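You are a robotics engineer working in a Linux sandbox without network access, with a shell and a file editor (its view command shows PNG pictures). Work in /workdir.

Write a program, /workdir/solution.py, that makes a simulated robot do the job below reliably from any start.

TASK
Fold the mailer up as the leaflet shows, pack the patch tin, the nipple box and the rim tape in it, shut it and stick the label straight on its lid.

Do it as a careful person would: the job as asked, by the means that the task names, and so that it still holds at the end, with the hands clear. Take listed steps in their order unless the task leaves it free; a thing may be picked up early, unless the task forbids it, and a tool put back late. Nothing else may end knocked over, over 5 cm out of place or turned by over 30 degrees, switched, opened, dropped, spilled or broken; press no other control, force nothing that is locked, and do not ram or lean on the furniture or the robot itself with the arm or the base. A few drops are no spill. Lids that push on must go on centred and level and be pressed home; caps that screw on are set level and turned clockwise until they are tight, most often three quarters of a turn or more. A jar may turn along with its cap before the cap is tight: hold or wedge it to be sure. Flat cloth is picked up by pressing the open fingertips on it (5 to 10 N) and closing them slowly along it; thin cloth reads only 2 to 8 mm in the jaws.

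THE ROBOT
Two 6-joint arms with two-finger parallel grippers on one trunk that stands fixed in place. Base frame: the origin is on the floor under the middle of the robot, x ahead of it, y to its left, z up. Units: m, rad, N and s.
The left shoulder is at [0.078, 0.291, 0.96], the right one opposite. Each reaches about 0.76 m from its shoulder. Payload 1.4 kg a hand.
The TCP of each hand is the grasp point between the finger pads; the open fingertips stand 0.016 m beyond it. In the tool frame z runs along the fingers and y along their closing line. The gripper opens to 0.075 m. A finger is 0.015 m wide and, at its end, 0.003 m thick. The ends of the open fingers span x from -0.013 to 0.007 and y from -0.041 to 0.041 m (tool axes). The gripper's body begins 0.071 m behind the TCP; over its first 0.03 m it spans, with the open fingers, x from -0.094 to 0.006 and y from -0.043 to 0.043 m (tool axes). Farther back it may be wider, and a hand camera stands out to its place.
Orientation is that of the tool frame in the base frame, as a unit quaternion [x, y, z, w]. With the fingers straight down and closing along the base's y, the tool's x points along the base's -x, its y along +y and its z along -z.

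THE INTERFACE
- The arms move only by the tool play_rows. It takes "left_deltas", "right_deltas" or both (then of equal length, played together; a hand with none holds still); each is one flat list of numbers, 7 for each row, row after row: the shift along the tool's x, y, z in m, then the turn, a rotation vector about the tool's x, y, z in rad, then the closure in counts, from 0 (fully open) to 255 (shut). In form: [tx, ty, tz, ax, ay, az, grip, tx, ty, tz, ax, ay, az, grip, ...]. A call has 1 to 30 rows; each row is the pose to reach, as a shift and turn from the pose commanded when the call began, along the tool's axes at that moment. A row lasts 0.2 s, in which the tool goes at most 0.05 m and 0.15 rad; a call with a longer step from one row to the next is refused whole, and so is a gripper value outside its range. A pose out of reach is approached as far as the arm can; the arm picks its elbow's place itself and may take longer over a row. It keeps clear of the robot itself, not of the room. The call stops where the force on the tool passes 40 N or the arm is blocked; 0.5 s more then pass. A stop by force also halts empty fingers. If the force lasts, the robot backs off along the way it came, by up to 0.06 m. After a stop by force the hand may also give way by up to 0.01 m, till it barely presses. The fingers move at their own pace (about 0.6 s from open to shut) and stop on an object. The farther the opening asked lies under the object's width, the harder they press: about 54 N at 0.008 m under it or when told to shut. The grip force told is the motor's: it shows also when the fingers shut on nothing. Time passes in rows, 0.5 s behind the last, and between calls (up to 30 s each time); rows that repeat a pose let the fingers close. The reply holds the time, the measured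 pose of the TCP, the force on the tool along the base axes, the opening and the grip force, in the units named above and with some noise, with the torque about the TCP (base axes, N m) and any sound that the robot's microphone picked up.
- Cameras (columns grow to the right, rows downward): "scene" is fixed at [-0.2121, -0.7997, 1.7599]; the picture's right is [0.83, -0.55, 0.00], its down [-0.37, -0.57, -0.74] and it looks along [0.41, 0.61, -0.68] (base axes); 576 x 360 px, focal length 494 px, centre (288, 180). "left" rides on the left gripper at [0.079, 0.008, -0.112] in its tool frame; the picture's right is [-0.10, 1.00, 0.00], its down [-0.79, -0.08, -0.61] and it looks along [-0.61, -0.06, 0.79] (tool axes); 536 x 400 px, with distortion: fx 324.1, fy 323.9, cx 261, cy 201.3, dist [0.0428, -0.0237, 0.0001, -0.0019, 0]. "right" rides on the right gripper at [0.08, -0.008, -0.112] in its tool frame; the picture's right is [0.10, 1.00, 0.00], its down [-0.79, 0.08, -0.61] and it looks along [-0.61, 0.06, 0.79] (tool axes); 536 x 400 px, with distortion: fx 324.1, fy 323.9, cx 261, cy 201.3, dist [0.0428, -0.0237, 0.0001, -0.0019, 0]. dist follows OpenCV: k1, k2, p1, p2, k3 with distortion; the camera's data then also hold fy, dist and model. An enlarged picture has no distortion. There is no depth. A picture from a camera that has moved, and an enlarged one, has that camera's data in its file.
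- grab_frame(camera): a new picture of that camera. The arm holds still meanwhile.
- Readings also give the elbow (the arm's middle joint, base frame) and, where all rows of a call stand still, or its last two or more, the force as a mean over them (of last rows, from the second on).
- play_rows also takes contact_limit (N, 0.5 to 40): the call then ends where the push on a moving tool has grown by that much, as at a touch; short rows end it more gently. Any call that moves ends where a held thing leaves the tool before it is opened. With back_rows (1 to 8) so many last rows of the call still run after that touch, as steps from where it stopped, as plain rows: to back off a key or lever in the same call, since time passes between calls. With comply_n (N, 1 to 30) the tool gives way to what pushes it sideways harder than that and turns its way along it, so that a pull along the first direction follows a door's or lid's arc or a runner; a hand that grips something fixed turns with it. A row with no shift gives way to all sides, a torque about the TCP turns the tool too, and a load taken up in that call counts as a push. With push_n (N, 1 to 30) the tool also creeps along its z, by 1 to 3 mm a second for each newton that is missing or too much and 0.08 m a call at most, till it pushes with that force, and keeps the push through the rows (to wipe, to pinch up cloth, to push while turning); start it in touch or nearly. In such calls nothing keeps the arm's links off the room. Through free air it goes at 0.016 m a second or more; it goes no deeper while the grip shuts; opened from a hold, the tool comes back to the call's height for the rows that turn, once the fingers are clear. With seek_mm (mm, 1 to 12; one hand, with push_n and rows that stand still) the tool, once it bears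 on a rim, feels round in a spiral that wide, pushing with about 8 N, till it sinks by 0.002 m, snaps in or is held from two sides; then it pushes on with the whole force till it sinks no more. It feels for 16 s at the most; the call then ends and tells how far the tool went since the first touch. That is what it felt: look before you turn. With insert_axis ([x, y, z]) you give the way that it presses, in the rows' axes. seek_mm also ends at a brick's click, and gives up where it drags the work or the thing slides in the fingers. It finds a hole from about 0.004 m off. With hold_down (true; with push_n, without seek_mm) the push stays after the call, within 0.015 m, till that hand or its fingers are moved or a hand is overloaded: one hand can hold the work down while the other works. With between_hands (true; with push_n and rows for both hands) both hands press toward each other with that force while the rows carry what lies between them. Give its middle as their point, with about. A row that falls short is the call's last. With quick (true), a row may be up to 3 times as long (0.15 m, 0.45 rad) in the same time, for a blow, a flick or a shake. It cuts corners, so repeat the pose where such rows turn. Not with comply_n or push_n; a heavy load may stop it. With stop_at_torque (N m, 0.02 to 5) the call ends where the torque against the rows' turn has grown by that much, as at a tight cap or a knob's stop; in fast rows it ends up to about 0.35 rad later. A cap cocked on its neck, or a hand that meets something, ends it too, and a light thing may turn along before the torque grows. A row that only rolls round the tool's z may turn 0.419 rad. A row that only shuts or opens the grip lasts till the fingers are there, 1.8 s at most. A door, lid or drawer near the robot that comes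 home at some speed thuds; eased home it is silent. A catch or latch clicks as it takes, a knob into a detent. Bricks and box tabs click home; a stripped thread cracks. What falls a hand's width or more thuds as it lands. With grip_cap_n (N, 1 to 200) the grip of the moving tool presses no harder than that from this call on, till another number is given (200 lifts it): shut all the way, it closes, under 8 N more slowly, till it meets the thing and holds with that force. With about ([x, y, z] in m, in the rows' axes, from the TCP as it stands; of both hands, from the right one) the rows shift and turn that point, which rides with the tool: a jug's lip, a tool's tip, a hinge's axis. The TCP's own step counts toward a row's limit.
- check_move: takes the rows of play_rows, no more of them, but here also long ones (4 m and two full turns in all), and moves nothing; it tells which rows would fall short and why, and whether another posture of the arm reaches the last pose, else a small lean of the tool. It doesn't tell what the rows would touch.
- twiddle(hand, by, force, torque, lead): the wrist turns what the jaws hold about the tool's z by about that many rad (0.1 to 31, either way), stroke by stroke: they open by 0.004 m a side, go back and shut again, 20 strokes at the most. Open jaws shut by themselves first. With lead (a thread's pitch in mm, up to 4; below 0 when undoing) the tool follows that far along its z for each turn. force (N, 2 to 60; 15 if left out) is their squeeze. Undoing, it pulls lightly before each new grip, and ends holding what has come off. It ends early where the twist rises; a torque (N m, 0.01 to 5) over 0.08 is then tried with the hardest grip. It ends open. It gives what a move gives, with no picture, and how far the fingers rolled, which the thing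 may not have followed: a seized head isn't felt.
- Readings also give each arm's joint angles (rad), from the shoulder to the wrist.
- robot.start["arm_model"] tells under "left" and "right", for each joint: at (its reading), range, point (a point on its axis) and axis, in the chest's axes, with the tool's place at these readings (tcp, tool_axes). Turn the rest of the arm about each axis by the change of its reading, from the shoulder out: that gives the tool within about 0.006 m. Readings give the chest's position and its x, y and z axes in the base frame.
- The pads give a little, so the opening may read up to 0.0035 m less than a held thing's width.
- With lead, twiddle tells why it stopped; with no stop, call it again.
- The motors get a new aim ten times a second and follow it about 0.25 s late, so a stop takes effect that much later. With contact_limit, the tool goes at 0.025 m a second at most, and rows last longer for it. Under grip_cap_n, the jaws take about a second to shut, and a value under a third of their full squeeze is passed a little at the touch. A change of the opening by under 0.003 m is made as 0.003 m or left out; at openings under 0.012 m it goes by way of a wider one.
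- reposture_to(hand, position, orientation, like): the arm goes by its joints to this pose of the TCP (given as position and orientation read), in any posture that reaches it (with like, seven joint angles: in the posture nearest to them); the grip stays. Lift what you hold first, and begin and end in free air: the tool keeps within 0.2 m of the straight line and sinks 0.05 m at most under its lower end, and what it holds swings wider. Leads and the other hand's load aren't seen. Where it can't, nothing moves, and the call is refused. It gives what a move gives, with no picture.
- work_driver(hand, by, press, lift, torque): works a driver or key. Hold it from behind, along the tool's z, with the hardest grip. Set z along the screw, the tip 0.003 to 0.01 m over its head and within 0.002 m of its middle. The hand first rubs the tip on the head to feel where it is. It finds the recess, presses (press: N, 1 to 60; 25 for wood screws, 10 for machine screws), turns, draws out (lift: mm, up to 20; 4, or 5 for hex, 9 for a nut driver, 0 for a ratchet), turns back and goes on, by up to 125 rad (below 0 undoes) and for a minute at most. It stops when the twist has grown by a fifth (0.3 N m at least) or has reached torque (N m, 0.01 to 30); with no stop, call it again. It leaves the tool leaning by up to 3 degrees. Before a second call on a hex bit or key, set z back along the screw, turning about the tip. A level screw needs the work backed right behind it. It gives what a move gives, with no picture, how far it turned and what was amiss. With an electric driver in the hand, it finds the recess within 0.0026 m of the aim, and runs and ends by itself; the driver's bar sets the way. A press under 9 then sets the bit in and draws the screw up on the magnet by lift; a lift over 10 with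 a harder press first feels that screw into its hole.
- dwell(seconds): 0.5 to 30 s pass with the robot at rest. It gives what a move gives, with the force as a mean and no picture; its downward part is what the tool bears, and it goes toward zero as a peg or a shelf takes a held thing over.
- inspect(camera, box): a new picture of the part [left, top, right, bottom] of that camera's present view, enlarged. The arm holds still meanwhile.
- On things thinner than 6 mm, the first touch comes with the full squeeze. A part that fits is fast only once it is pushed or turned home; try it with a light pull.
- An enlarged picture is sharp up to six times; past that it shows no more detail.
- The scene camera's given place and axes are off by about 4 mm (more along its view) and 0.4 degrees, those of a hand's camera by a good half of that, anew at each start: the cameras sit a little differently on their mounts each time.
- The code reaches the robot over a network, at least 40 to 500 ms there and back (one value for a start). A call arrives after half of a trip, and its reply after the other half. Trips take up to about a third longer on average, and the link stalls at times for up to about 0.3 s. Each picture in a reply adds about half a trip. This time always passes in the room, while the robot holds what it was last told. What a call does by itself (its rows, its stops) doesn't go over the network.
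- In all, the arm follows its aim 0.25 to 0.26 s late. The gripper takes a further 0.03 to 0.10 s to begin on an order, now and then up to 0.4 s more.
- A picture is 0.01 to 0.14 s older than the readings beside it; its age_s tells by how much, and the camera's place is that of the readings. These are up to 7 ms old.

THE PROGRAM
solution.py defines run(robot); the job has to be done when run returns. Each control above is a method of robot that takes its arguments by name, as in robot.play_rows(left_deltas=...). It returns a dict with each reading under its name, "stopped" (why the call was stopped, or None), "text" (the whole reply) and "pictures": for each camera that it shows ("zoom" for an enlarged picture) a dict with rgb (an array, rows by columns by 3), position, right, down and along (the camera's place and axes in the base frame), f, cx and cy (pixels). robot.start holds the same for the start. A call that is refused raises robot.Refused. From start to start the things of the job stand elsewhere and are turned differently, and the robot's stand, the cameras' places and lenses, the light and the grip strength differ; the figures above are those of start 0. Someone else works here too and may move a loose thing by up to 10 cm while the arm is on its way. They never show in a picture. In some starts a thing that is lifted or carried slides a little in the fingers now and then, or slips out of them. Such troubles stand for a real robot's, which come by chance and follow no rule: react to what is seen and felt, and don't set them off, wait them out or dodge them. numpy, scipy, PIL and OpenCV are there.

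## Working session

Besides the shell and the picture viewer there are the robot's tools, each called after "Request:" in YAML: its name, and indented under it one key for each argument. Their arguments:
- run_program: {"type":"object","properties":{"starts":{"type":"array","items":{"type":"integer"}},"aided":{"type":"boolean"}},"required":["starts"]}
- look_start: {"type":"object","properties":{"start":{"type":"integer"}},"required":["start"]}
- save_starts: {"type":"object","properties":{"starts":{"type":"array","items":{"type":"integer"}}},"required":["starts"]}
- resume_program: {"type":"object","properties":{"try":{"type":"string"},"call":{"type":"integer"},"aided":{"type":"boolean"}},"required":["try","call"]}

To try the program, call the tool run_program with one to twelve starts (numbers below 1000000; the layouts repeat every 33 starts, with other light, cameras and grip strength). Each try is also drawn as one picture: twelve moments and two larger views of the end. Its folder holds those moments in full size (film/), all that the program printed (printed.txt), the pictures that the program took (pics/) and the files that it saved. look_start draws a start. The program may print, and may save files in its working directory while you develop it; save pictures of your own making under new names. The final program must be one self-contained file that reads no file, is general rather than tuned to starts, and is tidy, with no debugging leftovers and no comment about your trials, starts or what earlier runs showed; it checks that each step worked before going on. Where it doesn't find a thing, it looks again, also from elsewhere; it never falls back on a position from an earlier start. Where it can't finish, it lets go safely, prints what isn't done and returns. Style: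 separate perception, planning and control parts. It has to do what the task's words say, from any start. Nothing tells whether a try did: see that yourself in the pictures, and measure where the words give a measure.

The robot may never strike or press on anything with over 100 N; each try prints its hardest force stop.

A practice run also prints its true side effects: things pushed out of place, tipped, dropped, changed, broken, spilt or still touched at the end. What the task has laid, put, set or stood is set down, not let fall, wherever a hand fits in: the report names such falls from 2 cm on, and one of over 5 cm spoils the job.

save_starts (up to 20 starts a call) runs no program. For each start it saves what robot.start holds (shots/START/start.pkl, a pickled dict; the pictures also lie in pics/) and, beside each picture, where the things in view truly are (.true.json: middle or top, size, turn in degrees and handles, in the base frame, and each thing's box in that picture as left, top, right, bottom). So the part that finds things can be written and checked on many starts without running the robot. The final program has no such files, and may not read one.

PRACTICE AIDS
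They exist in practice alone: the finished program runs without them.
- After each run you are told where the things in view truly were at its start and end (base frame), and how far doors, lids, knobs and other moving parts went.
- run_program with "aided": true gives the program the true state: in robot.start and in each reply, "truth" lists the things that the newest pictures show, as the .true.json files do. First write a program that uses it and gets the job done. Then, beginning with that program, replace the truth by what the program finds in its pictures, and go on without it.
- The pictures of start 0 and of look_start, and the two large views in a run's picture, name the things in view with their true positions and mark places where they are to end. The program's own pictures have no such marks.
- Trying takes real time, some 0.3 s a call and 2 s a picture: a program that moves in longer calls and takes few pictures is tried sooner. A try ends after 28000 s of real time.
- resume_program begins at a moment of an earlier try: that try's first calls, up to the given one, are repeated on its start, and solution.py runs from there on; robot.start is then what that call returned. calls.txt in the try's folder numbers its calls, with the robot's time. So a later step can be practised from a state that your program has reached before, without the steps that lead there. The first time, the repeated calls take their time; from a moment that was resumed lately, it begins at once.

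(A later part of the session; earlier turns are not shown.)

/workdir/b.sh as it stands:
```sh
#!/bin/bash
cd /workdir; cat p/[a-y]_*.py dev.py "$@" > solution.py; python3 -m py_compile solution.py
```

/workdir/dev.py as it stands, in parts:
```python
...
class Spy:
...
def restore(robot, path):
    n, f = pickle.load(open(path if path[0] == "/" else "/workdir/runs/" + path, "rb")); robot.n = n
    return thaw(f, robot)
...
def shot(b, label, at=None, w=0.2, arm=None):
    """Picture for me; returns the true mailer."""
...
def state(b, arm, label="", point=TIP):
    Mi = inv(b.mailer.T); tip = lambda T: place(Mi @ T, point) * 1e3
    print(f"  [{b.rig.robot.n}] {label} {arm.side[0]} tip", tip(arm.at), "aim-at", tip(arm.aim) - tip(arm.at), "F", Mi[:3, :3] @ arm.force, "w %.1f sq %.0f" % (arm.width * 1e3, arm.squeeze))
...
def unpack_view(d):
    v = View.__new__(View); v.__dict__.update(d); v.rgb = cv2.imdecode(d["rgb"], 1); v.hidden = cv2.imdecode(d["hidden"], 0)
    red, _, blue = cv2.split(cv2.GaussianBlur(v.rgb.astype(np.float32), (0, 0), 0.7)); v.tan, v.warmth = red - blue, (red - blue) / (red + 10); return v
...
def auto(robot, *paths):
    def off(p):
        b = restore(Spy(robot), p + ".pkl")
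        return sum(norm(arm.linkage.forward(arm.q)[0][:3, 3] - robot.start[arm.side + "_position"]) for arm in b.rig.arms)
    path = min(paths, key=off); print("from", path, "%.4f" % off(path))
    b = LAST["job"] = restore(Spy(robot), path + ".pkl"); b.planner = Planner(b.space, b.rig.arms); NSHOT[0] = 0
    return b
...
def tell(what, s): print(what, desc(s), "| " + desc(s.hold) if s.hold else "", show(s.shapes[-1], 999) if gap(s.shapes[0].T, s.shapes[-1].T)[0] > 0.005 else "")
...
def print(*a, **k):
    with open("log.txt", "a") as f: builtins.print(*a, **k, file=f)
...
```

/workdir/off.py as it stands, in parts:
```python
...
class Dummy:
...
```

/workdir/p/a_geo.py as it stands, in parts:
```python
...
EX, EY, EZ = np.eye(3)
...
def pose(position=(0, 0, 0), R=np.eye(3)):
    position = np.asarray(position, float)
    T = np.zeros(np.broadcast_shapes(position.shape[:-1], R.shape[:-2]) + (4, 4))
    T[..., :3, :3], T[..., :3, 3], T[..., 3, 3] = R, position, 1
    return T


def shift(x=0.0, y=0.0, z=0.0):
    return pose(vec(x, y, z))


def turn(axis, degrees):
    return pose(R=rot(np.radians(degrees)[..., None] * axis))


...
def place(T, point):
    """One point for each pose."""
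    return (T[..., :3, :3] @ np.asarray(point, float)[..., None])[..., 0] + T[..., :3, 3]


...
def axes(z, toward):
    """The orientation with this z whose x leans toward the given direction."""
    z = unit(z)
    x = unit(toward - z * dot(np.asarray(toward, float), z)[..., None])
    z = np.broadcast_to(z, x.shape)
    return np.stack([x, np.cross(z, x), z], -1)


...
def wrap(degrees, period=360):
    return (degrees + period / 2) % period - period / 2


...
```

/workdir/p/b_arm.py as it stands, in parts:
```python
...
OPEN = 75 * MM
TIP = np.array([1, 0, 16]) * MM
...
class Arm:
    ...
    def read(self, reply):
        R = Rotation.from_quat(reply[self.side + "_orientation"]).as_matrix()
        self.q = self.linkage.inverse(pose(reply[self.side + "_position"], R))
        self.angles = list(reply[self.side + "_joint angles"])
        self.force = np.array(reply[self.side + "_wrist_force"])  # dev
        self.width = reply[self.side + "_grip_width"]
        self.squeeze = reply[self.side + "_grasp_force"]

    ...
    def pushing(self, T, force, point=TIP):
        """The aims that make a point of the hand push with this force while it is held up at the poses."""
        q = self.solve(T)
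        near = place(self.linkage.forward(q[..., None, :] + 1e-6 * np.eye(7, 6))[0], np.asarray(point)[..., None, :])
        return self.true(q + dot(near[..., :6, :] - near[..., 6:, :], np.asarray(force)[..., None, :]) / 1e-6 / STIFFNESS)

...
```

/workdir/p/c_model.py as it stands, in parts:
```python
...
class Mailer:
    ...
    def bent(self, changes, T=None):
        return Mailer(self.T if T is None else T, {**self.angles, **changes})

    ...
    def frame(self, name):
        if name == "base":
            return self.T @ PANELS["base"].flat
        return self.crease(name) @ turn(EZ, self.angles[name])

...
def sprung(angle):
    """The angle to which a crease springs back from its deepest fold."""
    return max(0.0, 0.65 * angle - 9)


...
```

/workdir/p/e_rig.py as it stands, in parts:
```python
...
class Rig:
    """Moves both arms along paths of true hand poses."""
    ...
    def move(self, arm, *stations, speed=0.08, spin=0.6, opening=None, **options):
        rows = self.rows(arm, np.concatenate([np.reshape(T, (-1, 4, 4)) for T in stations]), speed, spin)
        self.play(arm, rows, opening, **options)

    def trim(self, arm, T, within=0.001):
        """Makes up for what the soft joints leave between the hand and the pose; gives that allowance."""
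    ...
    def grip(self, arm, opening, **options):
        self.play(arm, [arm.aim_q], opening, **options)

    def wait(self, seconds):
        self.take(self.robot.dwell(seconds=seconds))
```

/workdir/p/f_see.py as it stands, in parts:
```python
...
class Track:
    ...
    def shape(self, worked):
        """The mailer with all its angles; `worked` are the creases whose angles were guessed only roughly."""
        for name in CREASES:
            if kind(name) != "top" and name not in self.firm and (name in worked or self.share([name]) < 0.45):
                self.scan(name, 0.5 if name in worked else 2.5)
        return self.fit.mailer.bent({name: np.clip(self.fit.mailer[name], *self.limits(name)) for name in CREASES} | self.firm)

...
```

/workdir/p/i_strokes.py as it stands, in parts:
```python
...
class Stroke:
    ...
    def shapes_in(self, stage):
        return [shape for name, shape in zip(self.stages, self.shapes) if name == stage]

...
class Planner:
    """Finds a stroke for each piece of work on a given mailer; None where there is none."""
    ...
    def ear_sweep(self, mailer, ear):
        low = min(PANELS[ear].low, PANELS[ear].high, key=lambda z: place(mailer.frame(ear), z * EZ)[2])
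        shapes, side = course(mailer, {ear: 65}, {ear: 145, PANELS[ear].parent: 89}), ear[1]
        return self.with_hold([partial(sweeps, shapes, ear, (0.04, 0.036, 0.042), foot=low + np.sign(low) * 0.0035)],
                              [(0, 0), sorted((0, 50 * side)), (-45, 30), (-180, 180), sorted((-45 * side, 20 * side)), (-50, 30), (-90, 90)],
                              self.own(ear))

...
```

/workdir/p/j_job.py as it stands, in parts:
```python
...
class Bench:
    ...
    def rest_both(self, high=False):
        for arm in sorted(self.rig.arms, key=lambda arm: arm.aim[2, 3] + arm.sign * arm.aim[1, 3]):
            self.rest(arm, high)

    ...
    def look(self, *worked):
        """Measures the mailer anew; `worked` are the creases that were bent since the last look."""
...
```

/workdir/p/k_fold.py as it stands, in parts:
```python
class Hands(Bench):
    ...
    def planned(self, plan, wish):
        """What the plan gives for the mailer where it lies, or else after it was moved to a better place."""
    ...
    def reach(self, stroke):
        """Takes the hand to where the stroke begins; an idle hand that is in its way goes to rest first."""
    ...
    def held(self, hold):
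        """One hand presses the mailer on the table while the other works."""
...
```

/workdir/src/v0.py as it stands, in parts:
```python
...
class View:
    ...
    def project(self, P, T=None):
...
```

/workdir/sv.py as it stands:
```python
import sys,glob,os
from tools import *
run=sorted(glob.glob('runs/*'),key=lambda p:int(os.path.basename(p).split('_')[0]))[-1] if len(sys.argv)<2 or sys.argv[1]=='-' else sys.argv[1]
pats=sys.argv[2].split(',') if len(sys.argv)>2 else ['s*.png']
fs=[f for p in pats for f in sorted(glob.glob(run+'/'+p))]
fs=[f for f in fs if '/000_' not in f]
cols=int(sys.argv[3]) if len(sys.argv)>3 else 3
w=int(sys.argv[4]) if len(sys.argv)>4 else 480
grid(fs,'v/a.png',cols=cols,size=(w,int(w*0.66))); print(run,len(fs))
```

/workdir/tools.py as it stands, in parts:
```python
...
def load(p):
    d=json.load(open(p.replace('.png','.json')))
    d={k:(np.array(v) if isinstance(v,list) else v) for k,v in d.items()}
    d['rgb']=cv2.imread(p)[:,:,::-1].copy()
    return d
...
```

View /workdir/v/a.png

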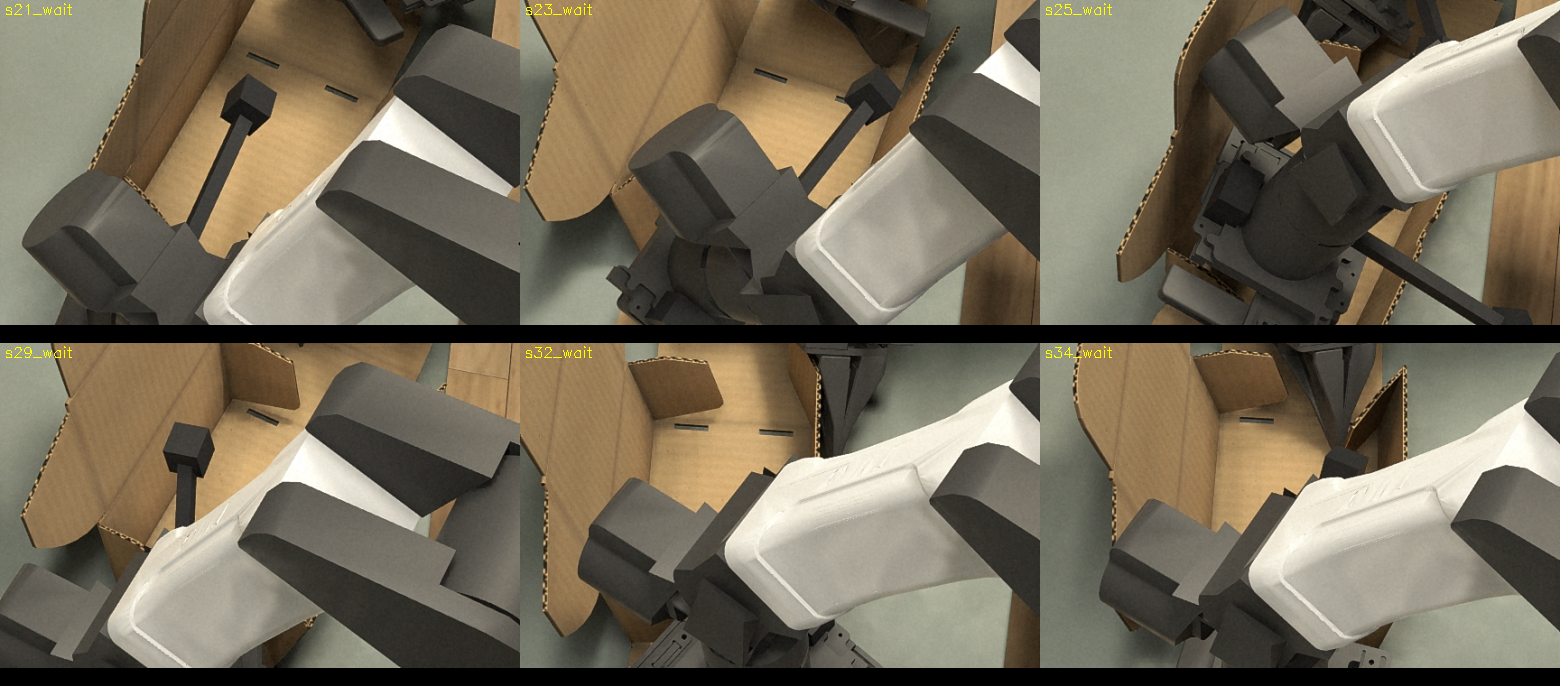

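```bash
cd /workdir; cat x/r1.py; cat off.py; cat t_c.py
```

```text
@guarded
def run(robot):
    b = auto(robot, "079_start4/s28", "079_start21/s34", "079_start29/s34")
    side = 1 if b.mailer["outer", 1] < 76 else -1
    b.roll(b.planned(partial(Planner.roll, side=side), (0.38, 0.02 * side)))
import glob, pickle, sys, time, json
for f in sorted(glob.glob("/workdir/p/[a-y]_*.py")): exec(open(f).read())
np.set_printoptions(precision=3, suppress=True, linewidth=200)
class Dummy:
    def __init__(s, n=3): s.start = pickle.load(open(f'/workdir/shots/{n}/start.pkl', 'rb')); s.n = 0
exec(open('/workdir/dev.py').read()); del print; np.set_printoptions(precision=3)
import tools
def pic(p): return View(tools.load(p))
def truth_of(n):
    out={}
    for c in ('scene','left','right'):
        d=json.load(open(f'/workdir/shots/{n}/pics/000_{c}.true.json'))
        for t in (d if isinstance(d,list) else d['things']): out[t['name']]=t
    return list(out.values())
exec(open('/workdir/off.py').read())
b=restore(Dummy(),'028_start3/placed.pkl'); L,R=b.rig.arms; b.space.things={}
for a in (L,R): a.aim_q=a.solve(pose([0.22,0.42*a.sign,0.99],axes(-EZ,-EX)))
def M(x,y,yaw,ang={}): return Mailer(shift(x,y,0.7315)@turn(EZ,yaw-90.)).bent(ang)
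POSES=[(0.36,0,0),(0.38,0,0),(0.33,0.05,-12),(0.36,0.09,3),(0.37,0.05,6),(0.35,0.04,-9)]
def why(options,arms=None,top=2):
    for arm in arms or (L,R):
        res=[]
        for st in options:
            tot=np.ones(len(st.stations[0][1])); parts=[]
            for stage,T,op,sh in st.stations:
                q=arm.solve(T); card=sh.parted(st.touched)[1]; card=card[card[:,2]>0.735]
                p=np.stack([arm.linkage.room(q)*0.12,b.space.own_margin(arm,q,T,op),b.space.arm_margin(arm,q,T,op,card),b.space.arm_margin(arm,q,T,op,sh.parted(st.touched)[0],False)]); parts.append(p)
            parts=np.array(parts); tot=parts.min((0,1))
            for i in np.argsort(-tot)[:top]: res.append((tot[i],st,i,parts[:,:,i]))
        for t,st,i,p in sorted(res,key=lambda r:-r[0])[:top]:
            k,j=np.unravel_index(p.argmin(),p.shape); q=arm.solve(st.stations[k][1][i]); lim=np.minimum(q-arm.linkage.limits[:,0],arm.linkage.limits[:,1]-q); lim[2]=min(lim[2],(q[2]-.25)/2); lim[4]-=.15
            print('    ',arm.side,tag(st.touched[0]),(np.array([g[i] for g in st.grips])).round() if hasattr(st,'grips') else i,'%.0f'%(t*1e3),['joint%d'%lim.argmin(),'table/stand','card','touched'][j],'at',st.stations[k][0],show(st.stations[k][3])[12:], '| mins',(p.min(0)*1e3).round())
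b.planner=PL=Planner(b.space,b.rig.arms); b.space.front=0.2
def say(f,*a):
    t0=time.time(); s=f(*a)
    print('  ',desc(s) if s else 'none','| '+desc(s.hold) if s and s.hold else '','%.1fs'%(time.time()-t0)); return s
def near(st,i,arm):
    for stage,T,op,sh in st.stations:
        best=(9,)
        for n in PANELS:
            if n in st.touched: continue
            P=sh.parted([n])[0]; P=P[P[:,2]>0.735]
            if not len(P): continue
            l=apply(inv(T[i]),P); d=np.minimum(body_distance(l,op),finger_distance(l,op)); k=d.argmin()
            if d[k]<best[0]: best=(d[k],tag(n),(l[k]*1e3).round(),(place(inv(sh.T),P[k])*1e3).round())
        print(stage,'%.0f'%(best[0]*1e3),best[1:],'tip',(place(inv(sh.T)@T[i],TIP)*1e3).round())
def why(make,bounds,arm,other=None):
    s=search(b.space,arm,make,bounds,other); explain(s,other); return s
def explain(s,other=None):
    arm=s.arm; rows=[]
    for stage,T,op,sh in zip(s.stages,s.poses,s.openings,s.shapes):
        q=arm.solve(T); lim=np.minimum(q-arm.linkage.limits[:,0],arm.linkage.limits[:,1]-q); lim[2]=min(lim[2],(q[2]-.25)/2); lim[4]-=.15
        c=[(arm.linkage.room(q)*0.12-1e-6,'joint%d'%lim.argmin()),(b.space.own_margin(arm,q,T,op),'own')]
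        for n in PANELS:
            P=sh.parted([n])[0]; t=n in s.strokes.touched; P=P if t else P[P[:,2]>0.735]
            if len(P): c.append((b.space.arm_margin(arm,q,T,op,P,not t),tag(n)))
        for n,P in b.space.things.items(): c.append((b.space.arm_margin(arm,q,T,op,P),n))
        if other is not None: c.append((b.space.arm_margin(arm,q,T,op,other)-0.018,'other'))
        c.sort(); rows+=[(v,f'{n}@{stage}{len(rows)//2}') for v,n in c[:2]]
    seen={}
    for v,n in sorted(rows): seen.setdefault(n.split('@')[0],f'{n} {v*1e3:.0f}')
    print('   ',desc(s),'cost %.3f'%np.broadcast_to(s.strokes.cost,len(s.strokes.stations[0][1]))[s.index],list(seen.values())[:4])
```

```bash
cd /workdir && cat > x/s2.py <<'E'

def sweep(self, stroke, force, linger):
    rig, arm, there = self.rig, stroke.arm, stroke["there"]; tell("sweep", stroke)
    push = np.array([shape.frame(stroke.panel)[:3, 1] for shape in stroke.shapes_in("there")])
    with self.held(stroke.hold):
        state(self, stroke.hold.arm, "hold")
        self.reach(stroke)
        rig.trim(arm, stroke["in"][0], 0.002)
        rig.move(arm, stroke["under"], there[0], speed=0.04); state(self, arm, "under"); shot(self, "under", arm=arm)
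        P = arm.pushing(there, push * force * np.linspace(0.2, 1, len(there))[:, None])
        for k in range(1, len(P), 2):
            rig.move(arm, P[k:k + 2], speed=0.06); state(self, arm, "%.0f" % stroke.shapes_in("there")[min(k + 1, len(P) - 1)][stroke.panel]); shot(self, "k%d" % k, arm=arm)
        state(self, stroke.hold.arm, "   hold"); shot(self, "end", w=0.4)
        rig.move(arm, stroke["back"])
        rig.move(arm, arm.aim @ shift(z=-0.03))
    self.mailer = self.mailer.bent({stroke.panel: sprung(stroke.shapes_in("there")[-1][stroke.panel])})
    self.look(stroke.panel)
_search = search; FORCED = []
def search(space, arm, make, bounds, other=None):
    return _search(space, arm, make, [(v, v) for v in FORCED.pop(0)] if FORCED else bounds, other)
@guarded
def run(robot):
    b = auto(robot, "079_start6/s20"); b.rig.wait(0.5); b.rest_both()
    FORCED.extend([[0.0,-40,-22,-52,13,0.496,56], [0.19,-0.002,144,0.09,0.755]])
    sweep(b, b.planner.ear_sweep(b.mailer, ("back ear", -1)), 1, 2)
    FORCED.extend([[0.0,42,5,-103,-14,-35,-58]])
    sweep(b, b.planned(partial(Planner.ear_sweep, ear=("back ear", 1)), (0.37, 0.02)), 1, 2)
    FORCED.extend([[0.0,37,-21,-151,-1,22,-3]])
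    sweep(b, b.planned(partial(Planner.ear_sweep, ear=("front ear", 1)), (0.37, 0.02)), 1, 2)
E
./b.sh x/s2.py
```

```text
(no output)
```

Request:
resume_program:
  try: "079_start6"
  call: 293
  aided: true

```text
start 6: the program ran to its end; ended at 651 s after 85 calls; force stops 1, the hardest at 40 N; side effects: none; picture: runs/083_start6/film.png
truly, at the start (base frame, m): mailer middle [0.436, -0.002, 0.731], turned -57.0 degrees; patch tin middle [0.351, -0.472, 0.742], turned 160.0 degrees; mailer inside top [0.44, 0.001, 0.733], turned -57.0 degrees; nipple box middle [0.378, -0.405, 0.742], turned 151.0 degrees; rim tape middle [0.412, -0.339, 0.742], turned 156.0 degrees; label middle [0.45, 0.326, 0.805], turned -84.0 degrees; blue nipple driver middle [0.462, 0.49, 0.796], turned -90.0 degrees; rim plug middle [0.353, 0.476, 0.752], turned -90.0 degrees; rim plug middle [0.353, 0.512, 0.752], turned -90.0 degrees; driver holder middle [0.46, 0.49, 0.753], turned -90.0 degrees; rim plug middle [0.353, 0.548, 0.752], turned -90.0 degrees; label feeder middle [0.487, 0.33, 0.767], turned -84.0 degrees; plug rack middle [0.335, 0.53, 0.741], turned -90.0 degrees; rim plug middle [0.353, 0.584, 0.752], turned -90.0 degrees; spares tray middle [0.381, -0.404, 0.736], turned 156.0 degrees; front wheel middle [0.455, 0.745, 0.93], turned -90.0 degrees
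truly, at the end (base frame, m): mailer middle [0.379, -0.017, 0.731], turned -93.0 degrees; patch tin middle [0.351, -0.472, 0.742], turned 160.0 degrees; mailer inside top [0.383, -0.017, 0.733], turned -93.0 degrees; nipple box middle [0.378, -0.405, 0.742], turned 151.0 degrees; rim tape middle [0.412, -0.339, 0.742], turned 156.0 degrees; label middle [0.45, 0.326, 0.805], turned -84.0 degrees; mailer front wall middle [0.319, -0.014, 0.767], turned to 84.3 degrees (shut 90.0, open 0.0); mailer left front ear middle [0.32, 0.096, 0.766], turned to -11.0 degrees (shut 90.0, open 0.0); mailer right front ear middle [0.308, -0.123, 0.766], turned to -11.1 degrees (shut 90.0, open 0.0); mailer back wall middle [0.445, -0.021, 0.767], turned to 75.2 degrees (shut 90.0, open 0.0); mailer left back ear middle [0.426, 0.073, 0.772], turned to 71.7 degrees (shut 90.0, open 0.0); mailer left outer wall middle [0.386, 0.108, 0.732], turned to 0.0 degrees (shut 90.0, open 0.0); mailer right back ear middle [0.415, -0.111, 0.772], turned to 74.7 degrees (shut 90.0, open 0.0); mailer lid middle [0.469, -0.022, 0.855], turned to -0.7 degrees (shut 90.0, open 0.0); mailer right outer wall middle [0.372, -0.142, 0.732], turned to 0.1 degrees (shut 90.0, open 0.0); mailer left wall top middle [0.388, 0.148, 0.732], turned to 0.1 degrees (shut 90.0, open 0.0)
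truly, parts that move: mailer right front ear turns from 90 (shut) to 0 (open) degrees: -0 at the start, -35.8 to 1.3 on the way, -11.1 at the end; mailer left inner wall turns from 90 (shut) to 0 (open) degrees: 0 at the start, 0 to 0.1 on the way, 0.1 at the end; mailer left outer wall turns from 90 (shut) to 0 (open) degrees: -0 at the start, -0 to 0.8 on the way, 0 at the end; mailer left wall top turns from 90 (shut) to 0 (open) degrees: 0 at the start, 0 to 0.1 on the way, 0.1 at the end; mailer left front ear turns from 90 (shut) to 0 (open) degrees: -0 at the start, -35.8 to -0 on the way, -11 at the end; mailer left back ear turns from 90 (shut) to 0 (open) degrees: 0 at the start, -5.7 to 140.6 on the way, 71.7 at the end; mailer front wall turns from 90 (shut) to 0 (open) degrees: 0 at the start, 0 to 150.8 on the way, 84.3 at the end; mailer back wall turns from 90 (shut) to 0 (open) degrees: -0 at the start, -0 to 144 on the way, 75.2 at the end
FAILED Trouble('the left hand falls short')
real 157 s, cpu 33 s
```

```bash
cd /workdir; cut -c1-200 runs/083_start6/log.txt | sed -E 's/: true//' | head -90
```

```text
from 079_start6/s20 0.0005
sweep left beL [0.0, -40, -22, -52, 13, 0.496, 56] room 14 | right base [0.19, -0.002, 144, 0.09, 0.755] room 18 
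  [300] hold r tip [190.9  -4.1  -1.6] aim-at [  3.  -11.8  -5. ] F [-2.9  0.5 17.3] w 69.8 sq 0
  [303] under l tip [-121.6   87.5    4.9] aim-at [0.3 0.8 0.9] F [-1.3  2.5 -1.9] w 0.0 sq 41
  [304] under feR=-11 beL=-6 at 384.5,-18.6,-12.8 
  [305] 13 l tip [-125.8   66.    13.3] aim-at [ 0.4 -1.8  1.2] F [ 0.4  3.6 -2.3] w 0.0 sq 42
  [306] k1 feR=-11 beL=12 at 384.0,-18.6,-12.8 
  [307] 34 l tip [-121.9   50.7   21.2] aim-at [ 1.2 -3.4  1.4] F [-0.9  3.8 -3.1] w 0.0 sq 41
  [308] k3 feR=-11 oR=2 beL=25 at 383.3,-18.8,-12.7 
  [309] 55 l tip [-114.6   38.9   26.5] aim-at [ 3.7 -2.8  2.6] F [-2.3  0.   0.3] w 0.0 sq 41
  [310] k5 feR=-11 oR=2 feL=-11 beL=40 at 383.5,-19.2,-12.8 
  [311] 76 l tip [-101.9   30.6   27. ] aim-at [ 3.6 -2.9  1.9] F [-2.4  3.6 -1.5] w 0.0 sq 40
  [312] k7 feR=-11 feL=-11 beL=67 at 383.9,-18.4,-12.6 
  [313] 99 l tip [-86.2  20.9  20. ] aim-at [2.6 0.1 2. ] F [-0.7  1.6 -0.9] w 0.0 sq 41
  [314] k9 back=82 feR=-11 feL=-11 beL=94 at 384.3,-18.5,-12.7 
  [315] 122 l tip [-69.8  20.8  12.6] aim-at [2.2 0.9 1. ] F [-2.3 -1.8  2.2] w 0.0 sq 41
  [316] k11 back=78 feR=-11 feL=-11 beL=117 at 384.3,-18.5,-12.7 
  [317] 145 l tip [-54.1  27.9   8.8] aim-at [1.1 2.8 1.6] F [-2.1 -2.3  1.7] w 0.0 sq 41
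  [318] k13 back=77 feR=-11 feL=-11 beL=141 at 384.3,-18.5,-12.7 
  [318]    hold r tip [191.3  -4.1  -1.7] aim-at [  2.6 -11.8  -4.9] F [-3.2 -1.5 17.4] w 69.8 sq 0
  [319] end front=73 back=77 feR=-11 feL=-11 beL=141 at 384.2,-18.5,-12.7 
[328] t=583 s10: at 382.1,-20.0,-12.4 front=72 back=78 feR=-11 beR=-4 feL=-10 beL=77 0.81 
sweep right beR [0.0, 42, 5, -103, -14, -35, -58] room 11 | left base [-0.088, -0.033, 0.0, 18, 0.663] room 18 
  [333] hold l tip [-90.2 -39.7  -0.9] aim-at [ -7.6 -17.2  -9. ] F [ 0.7 -1.2 19.9] w 69.8 sq 0
  [336] under r tip [121.7  73.3  12.5] aim-at [ 2.3 -1.6 -0.3] F [ 0.8  3.7 -2. ] w 0.0 sq 30
  [337] under front=73 feL=-11 beL=72 at 384.3,-18.4,-12.7 
  [338] 19 r tip [122.8  57.5  17.4] aim-at [ 1.  -4.2  1. ] F [-0.5  3.9 -2.9] w 0.0 sq 30
  [339] k1 front=73 beR=19 feL=-11 beL=72 at 384.2,-18.4,-12.7 
  [340] 42 r tip [116.5  46.9  23.1] aim-at [ 1.  -6.8  1.2] F [ 1.1  3.1 -1.8] w 0.0 sq 31
  [341] k3 front=73 beR=34 feL=-11 beL=72 at 383.5,-18.3,-12.7 
  [342] 65 r tip [107.6  38.7  28.1] aim-at [-1.5 -7.8  1.5] F [ 1.4  4.3 -2.1] w 0.0 sq 30
  [343] k5 front=73 beR=52 feL=-11 beL=72 at 382.9,-18.2,-12.6 
  [344] 88 r tip [92.9 27.9 21.7] aim-at [-1.3 -4.   1.9] F [2.3 1.8 0.7] w 0.0 sq 30
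  [345] k7 front=73 feR=-11 beR=86 feL=-11 beL=72 at 383.0,-18.1,-12.7 
  [346] 111 r tip [75.4 22.2 14.7] aim-at [-0.4 -0.9  1.9] F [ 1.5 -0.7  3.6] w 0.0 sq 30
  [347] k9 front=73 back=79 feR=-11 beR=112 feL=-11 beL=72 at 384.2,-18.4,-12.7 
  [348] 134 r tip [57.8 27.  10.7] aim-at [ 0.5 -0.2  0.7] F [ 1.1 -1.1 -2.8] w 0.0 sq 30
  [349] k11 front=73 back=78 feR=-11 beR=135 feL=-11 beL=72 at 384.3,-18.4,-12.7 
  [350] 145 r tip [51.  33.2  9.9] aim-at [ 0.2 -0.8  0.9] F [-0.3 -0.2 -0.7] w 0.0 sq 31
  [351] k13 front=73 back=78 feR=-11 beR=146 feL=-11 beL=72 at 384.3,-18.4,-12.7 
  [351]    hold l tip [-90.  -39.7  -0.9] aim-at [ -7.8 -17.2  -9.1] F [ 1.3 -0.2 21. ] w 69.8 sq 0
  [352] end front=73 back=78 feR=-11 beR=146 feL=-11 beL=72 at 384.2,-18.3,-12.7 
[361] t=624 s20: at 382.1,-19.7,-12.3 front=72 back=78 lid=-3 feR=-11 beR=79 feL=-10 beL=76 0.81 
lead left front [0.574, -16, 0.411] room 19  at 370.0,-20.0,0.0 
  [368] TEXT left hand out of reach, approached as far as the arm can: row 3 (row 3: the arm would meet the other arm; short by 0.003 m and 0.035 rad)
  [368] STOP l tip [ -6.1 -67.   47.2] aim-at [-10.3  10.3   1.5] F [-4.9 -4.1  2.8] w 2.6 sq 33
  [368] STOP r tip [190.9  -7.3 233.6] aim-at [ 0.1 -0.4  1.3] F [ 0.7 -0.   1.2] w 74.9 sq 0
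  [369] STOP front=89 back=75 feR=-11 beR=75 feL=-11 beL=72 at 378.8,-16.9,-3.4 
  [370] TEXT left hand out of reach, approached as far as the arm can: row 1 (row 1: the arm would meet the other arm; short by 0.005 m and 0.035 rad)
  [370] STOP l tip [ -5.7 -67.   47.5] aim-at [ 4.7 -3.7 -2.8] F [-3.4 -1.7  1.9] w 2.6 sq 32
  [370] STOP r tip [190.9  -7.3 233.6] aim-at [ 0.1 -0.4  1.3] F [-0.2 -0.   0.1] w 74.9 sq 0
  [371] STOP front=89 back=75 feR=-11 beR=75 feL=-11 beL=72 at 378.8,-16.9,-3.4 
  [372] TEXT left hand out of reach, approached as far as the arm can: row 1 (row 1: the arm would meet the other arm; short by 0.005 m and 0.035 rad)
  [372] STOP l tip [ -5.1 -67.4  47.4] aim-at [ 8.1 -6.1 -4.6] F [-3.1 -1.2  2.4] w 2.6 sq 33
  [372] STOP r tip [190.9  -7.3 233.6] aim-at [ 0.1 -0.4  1.3] F [ 0.6 -0.7 -0.4] w 74.9 sq 0
  [373] STOP front=89 back=75 feR=-11 beR=75 feL=-11 beL=72 at 378.8,-16.9,-3.2 
  [374] TEXT left hand out of reach, approached as far as the arm can: row 1 (row 1: the arm would meet the other arm; short by 0.005 m and 0.035 rad)
  [374] STOP l tip [ -5.1 -67.4  47.4] aim-at [12.  -9.1 -6.7] F [-2.3 -2.5  3.1] w 2.6 sq 32
  [374] STOP r tip [190.9  -7.3 233.6] aim-at [ 0.1 -0.4  1.3] F [0.  1.2 0.2] w 74.9 sq 0
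  [375] STOP front=89 back=75 feR=-11 beR=75 feL=-11 beL=72 at 378.8,-16.9,-3.2 
  [377] TEXT left hand out of reach, approached as far as the arm can: row 1 (row 1: the arm would meet the other arm; short by 0.016 m and 0.035 rad)
  [377] STOP l tip [ -4.6 -67.9  46. ] aim-at [ 14.9 -11.2  -7.3] F [0.4 0.1 0.7] w 35.5 sq 0
  [377] STOP r tip [190.9  -7.3 233.6] aim-at [ 0.1 -0.4  1.3] F [-0.1  0.1 -0.3] w 74.9 sq 0
  [378] STOP front=84 back=75 feR=-11 beR=75 feL=-11 beL=72 at 378.8,-16.9,-3.2 
y: f(robot)
         ~^^^^^^^
  File "solution.py", line 2741, in run
    sweep(b, b.planned(partial(Planner.ear_sweep, ear=("front ear", 1)), (0.37, 0.02)), 1, 2)
             ~~~~~~~~~^^^^^^^^^^^^^^^^^^^^^^^^^^^^^^^^^^^^^^^^^^^^^^^^^^^^^^^^^^^^^^^^
  File "solution.py", line 2122, in planned
    self.relocate(plan, np.array([*wish, -90]))
    ~~~~~~~~~~~~~^^^^^^^^^^^^^^^^^^^^^^^^^^^^^^
  File "solution.py", line 2136, in relocate
    return work(stroke)
  File "solution.py", line 2642, in g
    r = f(self, *a, **k)
  File "solution.py", line 2248, in lead
    rig.move(arm, stroke["out"])
    ~~~~~~~~^^^^^^^^^^^^^^^^^^^^
  File "solution.py", line 742, in move
    self.play(arm, rows, opening, **options)
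    ~~~~~~~~~^^^^^^^^^^^^^^^^^^^^^^^^^^^^^^^
  File "solution.py", line 714, in play
    raise Trouble(f"the {arm.side} hand falls short")
<run_path>.Trouble: the left hand falls short
```

```bash
cd /workdir && export OMP_NUM_THREADS=1 OPENBLAS_NUM_THREADS=1 && cat > t_r.py <<'E'
exec(open('/workdir/off.py').read())
ims=[]
for run,n,k in [('083_start6','s10',0),('079_start10','s23',0),('079_start29','s24',0),('083_start6','s10',1),('083_start6','s10',2),('079_start29','s24',1)]:
    b=restore(Dummy(),f'{run}/{n}.pkl'); v=unpack_view(pickle.load(open(f'runs/{run}/{n}_look.look','rb'))[0][k])
    im=cv2.resize(v.rgb[:,:,::-1],None,fx=1,fy=1).copy()
    for arm in b.rig.arms:
        if k and arm is b.rig.arms[k-1]: continue
        for x in np.arange(-0.25,-0.04,0.025):
            for z in np.arange(-0.25,-0.07,0.025):
                p=v.project(place(arm.at,[x,0,z])[None])[0]
                if np.isfinite(p).all() and np.abs(p).max()<2000: cv2.circle(im,tuple(int(c) for c in p),2,(0,0,255) if abs(z+0.15)<1e-6 else (0,255,0) if abs(x+0.2)<1e-6 else (255,255,0),-1)
    ims.append(cv2.resize(im,(576,400)))
cv2.imwrite('v/a.png',np.vstack([np.hstack(ims[:3]),np.hstack(ims[3:])]))
E
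python3 t_r.py
```

```text
(no output)
```

View /workdir/v/a.png

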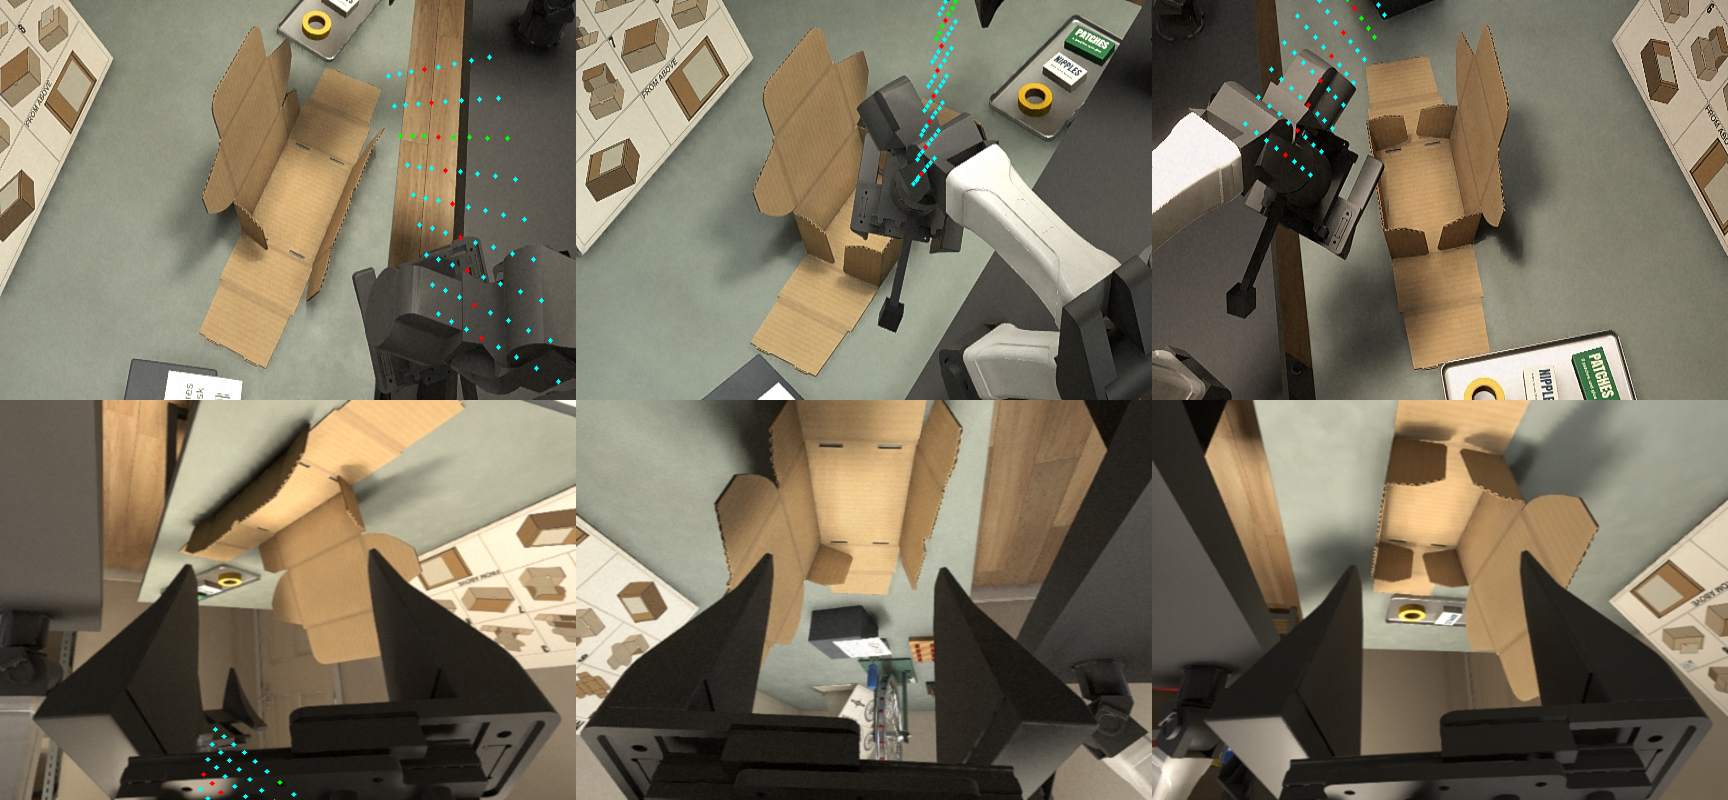

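```bash
cd /workdir && rm -f /tmp/v1/*; cp runs/079_start21/s06_look.png /tmp/v1/sa.png; cp runs/079_start21/s07_wait.png /tmp/v1/sb.png; cp runs/079_start21/s08_look.png /tmp/v1/sc.png; cp runs/079_start6/s05_wait.png /tmp/v1/sd.png; cp runs/079_start2/s21_wait.png /tmp/v1/se.png; cp runs/079_start2/s26_wait.png /tmp/v1/sf.png; python3 sv.py /tmp/v1 's*.png' 3 520; sed -n 95,108p runs/079_start21/calls.txt | cut -c1-150
```

```text
/tmp/v1 6
95 194.7 s grab_frame
96 204.8 s play_rows
97 205.1 s inspect
98 205.4 s grab_frame
99 205.7 s grab_frame
100 209.0 s play_rows
101 211.8 s play_rows
102 213.5 s play_rows
103 215.8 s play_rows
104 222.6 s dwell
105 222.8 s inspect
106 224.8 s play_rows
107 225.9 s play_rows
108 227.9 s play_rows
```

View /workdir/v/a.png

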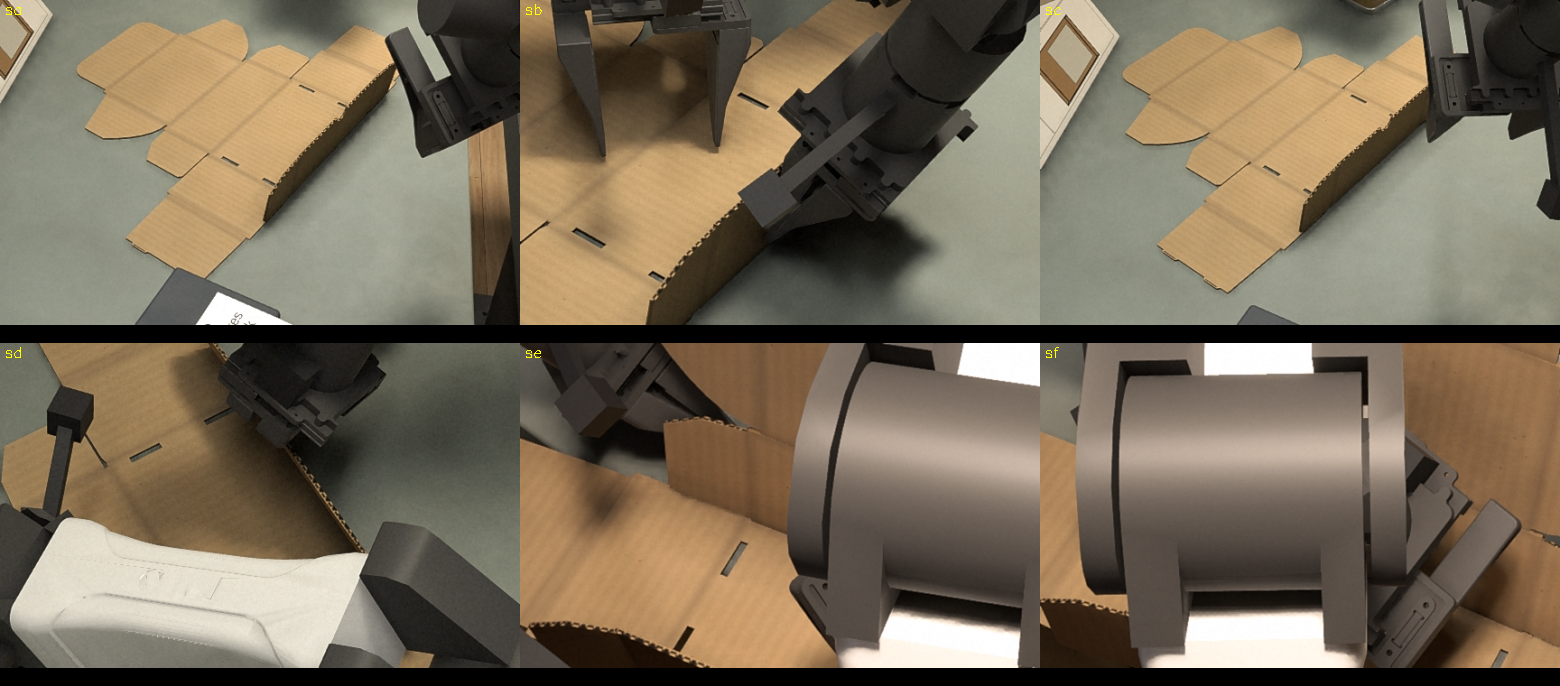

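```bash
cd /workdir && cat > x/s3.py <<'E'

@guarded
def run(robot):
    rig = Rig(Spy(robot)); L, R = rig.arms
    def rep(label):
        print(label, *[f"| {a.side} aim-at {(place(a.aim, TIP) - place(a.at, TIP)) * 1e3} F {a.force} w {a.width * 1e3:.0f}" for a in rig.arms])
    down = lambda x, y, z: pose([x, y, z], axes(-EZ, -EX))
    t = {x["name"]: x for x in robot.start["truth"]}; c = np.array(t["nipple box"]["centre"])
    rig.move(L, down(0.36, 0.15, 0.80)); rig.move(R, down(0.33, -0.1, 0.80))
    T = down(0.36, 0.15, 0.748); rig.move(L, T, L.pushing(T, -12 * EZ), speed=0.03); rep("held")
    r = rig.robot.dwell(seconds=0.5); print("truth in dwell:", [x["name"] for x in r.get("truth", [])][:5])
    rig.move(R, down(0.33, -0.1, 0.72), speed=0.02, contact_limit=10); rep("contact stop")
    rig.move(R, down(0.33, -0.1, 0.80)); rep("up")
    G = pose(c + [0, 0, 0.012], axes(-EZ, -EX)) @ turn(EZ, -wrap(t["nipple box"]["yaw"], 180))
    rig.move(R, shift(z=0.08) @ G, G); rig.grip(R, 0, grip_cap_n=3); rep("gripped")
    rig.move(R, G @ shift(0.05), speed=0.03); rep("slid"); rig.grip(R, OPEN); rig.move(R, shift(z=0.08) @ G, down(0.33, -0.1, 0.80))
    try: rig.move(R, down(0.33, -0.1, 0.69), speed=0.02)
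    except Trouble: pass
    rep("force stop"); rig.move(R, down(0.33, -0.1, 0.80)); rig.move(L, down(0.36, 0.15, 0.80)); rep("both up")
E
./b.sh x/s3.py
```

```text
(no output)
```

Request:
run_program:
  starts: [6]
  aided: true

```text
start 6: the program ran to its end; ended at 44 s after 14 calls; force stops 1, the hardest at 48 N; side effects: none; picture: runs/084_start6/film.png
truly, at the start (base frame, m): mailer middle [0.436, -0.002, 0.731], turned -57.0 degrees; patch tin middle [0.351, -0.472, 0.742], turned 160.0 degrees; mailer inside top [0.44, 0.001, 0.733], turned -57.0 degrees; nipple box middle [0.378, -0.405, 0.742], turned 151.0 degrees; rim tape middle [0.412, -0.339, 0.742], turned 156.0 degrees; label middle [0.45, 0.326, 0.805], turned -84.0 degrees; blue nipple driver middle [0.462, 0.49, 0.796], turned -90.0 degrees; rim plug middle [0.353, 0.476, 0.752], turned -90.0 degrees; rim plug middle [0.353, 0.512, 0.752], turned -90.0 degrees; driver holder middle [0.46, 0.49, 0.753], turned -90.0 degrees; rim plug middle [0.353, 0.548, 0.752], turned -90.0 degrees; label feeder middle [0.487, 0.33, 0.767], turned -84.0 degrees; plug rack middle [0.335, 0.53, 0.741], turned -90.0 degrees; rim plug middle [0.353, 0.584, 0.752], turned -90.0 degrees; spares tray middle [0.381, -0.404, 0.736], turned 156.0 degrees; front wheel middle [0.455, 0.745, 0.93], turned -90.0 degrees
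truly, at the end (base frame, m): mailer middle [0.436, -0.002, 0.732], turned -57.0 degrees; label middle [0.45, 0.326, 0.805], turned -84.0 degrees; mailer left wall top middle [0.346, 0.137, 0.732], turned to -0.1 degrees (shut 90.0, open 0.0); mailer front wall middle [0.358, -0.052, 0.732], turned to -0.0 degrees (shut 90.0, open 0.0); mailer left inner wall middle [0.325, 0.17, 0.732], turned to 0.1 degrees (shut 90.0, open 0.0); mailer left outer wall middle [0.368, 0.103, 0.732], turned to 0.0 degrees (shut 90.0, open 0.0); mailer right front ear middle [0.419, -0.144, 0.732], turned to 0.0 degrees (shut 90.0, open 0.0); mailer left back ear middle [0.453, 0.141, 0.732], turned to 0.0 degrees (shut 90.0, open 0.0); mailer left front ear middle [0.299, 0.041, 0.732], turned to 0.0 degrees (shut 90.0, open 0.0); mailer right outer wall middle [0.504, -0.107, 0.732], turned to 0.0 degrees (shut 90.0, open 0.0); mailer left lid wing middle [0.534, 0.186, 0.732], turned to 0.0 degrees (shut 90.0, open 0.0); mailer back wall middle [0.514, 0.049, 0.731], turned to 0.0 degrees (shut 90.0, open 0.0); mailer right wall top middle [0.525, -0.14, 0.732], turned to 0.0 degrees (shut 90.0, open 0.0); label feeder middle [0.487, 0.33, 0.767], turned -84.0 degrees; mailer right inner wall middle [0.547, -0.173, 0.732], turned to -0.0 degrees (shut 90.0, open 0.0); mailer lid middle [0.591, 0.098, 0.731], turned to 0.0 degrees (shut 90.0, open 0.0)
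truly, parts that move: mailer left wall top turns from 90 (shut) to 0 (open) degrees: 0 at the start, -0.1 to 0 on the way, -0.1 at the end; mailer left inner wall turns from 90 (shut) to 0 (open) degrees: 0 at the start, 0 to 0.1 on the way, 0.1 at the end; mailer left outer wall turns from 90 (shut) to 0 (open) degrees: -0 at the start, -0 to -0 on the way, 0 at the end; mailer left back ear turns from 90 (shut) to 0 (open) degrees: 0 at the start, 0 to 0 on the way, 0 at the end; mailer left front ear turns from 90 (shut) to 0 (open) degrees: -0 at the start, -0 to -0 on the way, 0 at the end; mailer left lid wing turns from 90 (shut) to 0 (open) degrees: 0 at the start, 0 to 0 on the way, 0 at the end; mailer back wall turns from 90 (shut) to 0 (open) degrees: -0 at the start, -0 to -0 on the way, 0 at the end; mailer front wall turns from 90 (shut) to 0 (open) degrees: 0 at the start, 0 to 0 on the way, -0 at the end
real 58 s, cpu 0 s
```

```bash
cd /workdir && cut -c1-220 runs/084_start6/log.txt
```

```text
held | left aim-at [-2.2  2.5 -7.3] F [ 3.9 -2.4 21.2] w 75 | right aim-at [-0.3  0.7 -0.7] F [-1.8 -1.4  0.5] w 75
truth in dwell: ['mailer', 'patch tin', 'mailer inside', 'nipple box', 'rim tape']
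  [5] stopped: stopped in row 16 (right hand): the force on the tool changed by as much as was asked; the commanded pose now lies on the row's line, as far along as the tool got
contact stop | left aim-at [-3.1  3.4 -9.4] F [ 1.  -0.6  5.2] w 75 | right aim-at [0. 0. 0.] F [ 2.2 -0.2  1.4] w 75
up | left aim-at [-3.2  3.4 -9.4] F [ 1.3 -1.2  4.8] w 75 | right aim-at [0.8 0.1 0.7] F [ 0.6  0.9 -1.8] w 75
gripped | left aim-at [-3.2  3.4 -9.4] F [ 0.4 -0.5  5.7] w 75 | right aim-at [ 2.5  0.5 -0.7] F [-1.6  0.1 -0.1] w 40
slid | left aim-at [-3.2  3.4 -9.4] F [ 0.7 -1.3  4.4] w 75 | right aim-at [-1.2  1.8  0. ] F [ 2.8 -2.6  4.8] w 40
  [12] stopped: stopped in row 21 (right hand): the force on the tool passed its limit at 48 N (the readings are from after the stop); the commanded pose is now the measured one
force stop | left aim-at [ -3.2   3.8 -10.1] F [-0.1  0.3  1.8] w 75 | right aim-at [0. 0. 0.] F [ 1.1 -0.6  5.7] w 75
both up | left aim-at [-3.9  2.7 -8.5] F [ 4.1 -1.7 -1.5] w 75 | right aim-at [2.2 2.2 3.3] F [-0.1  0.  -1.4] w 75
```

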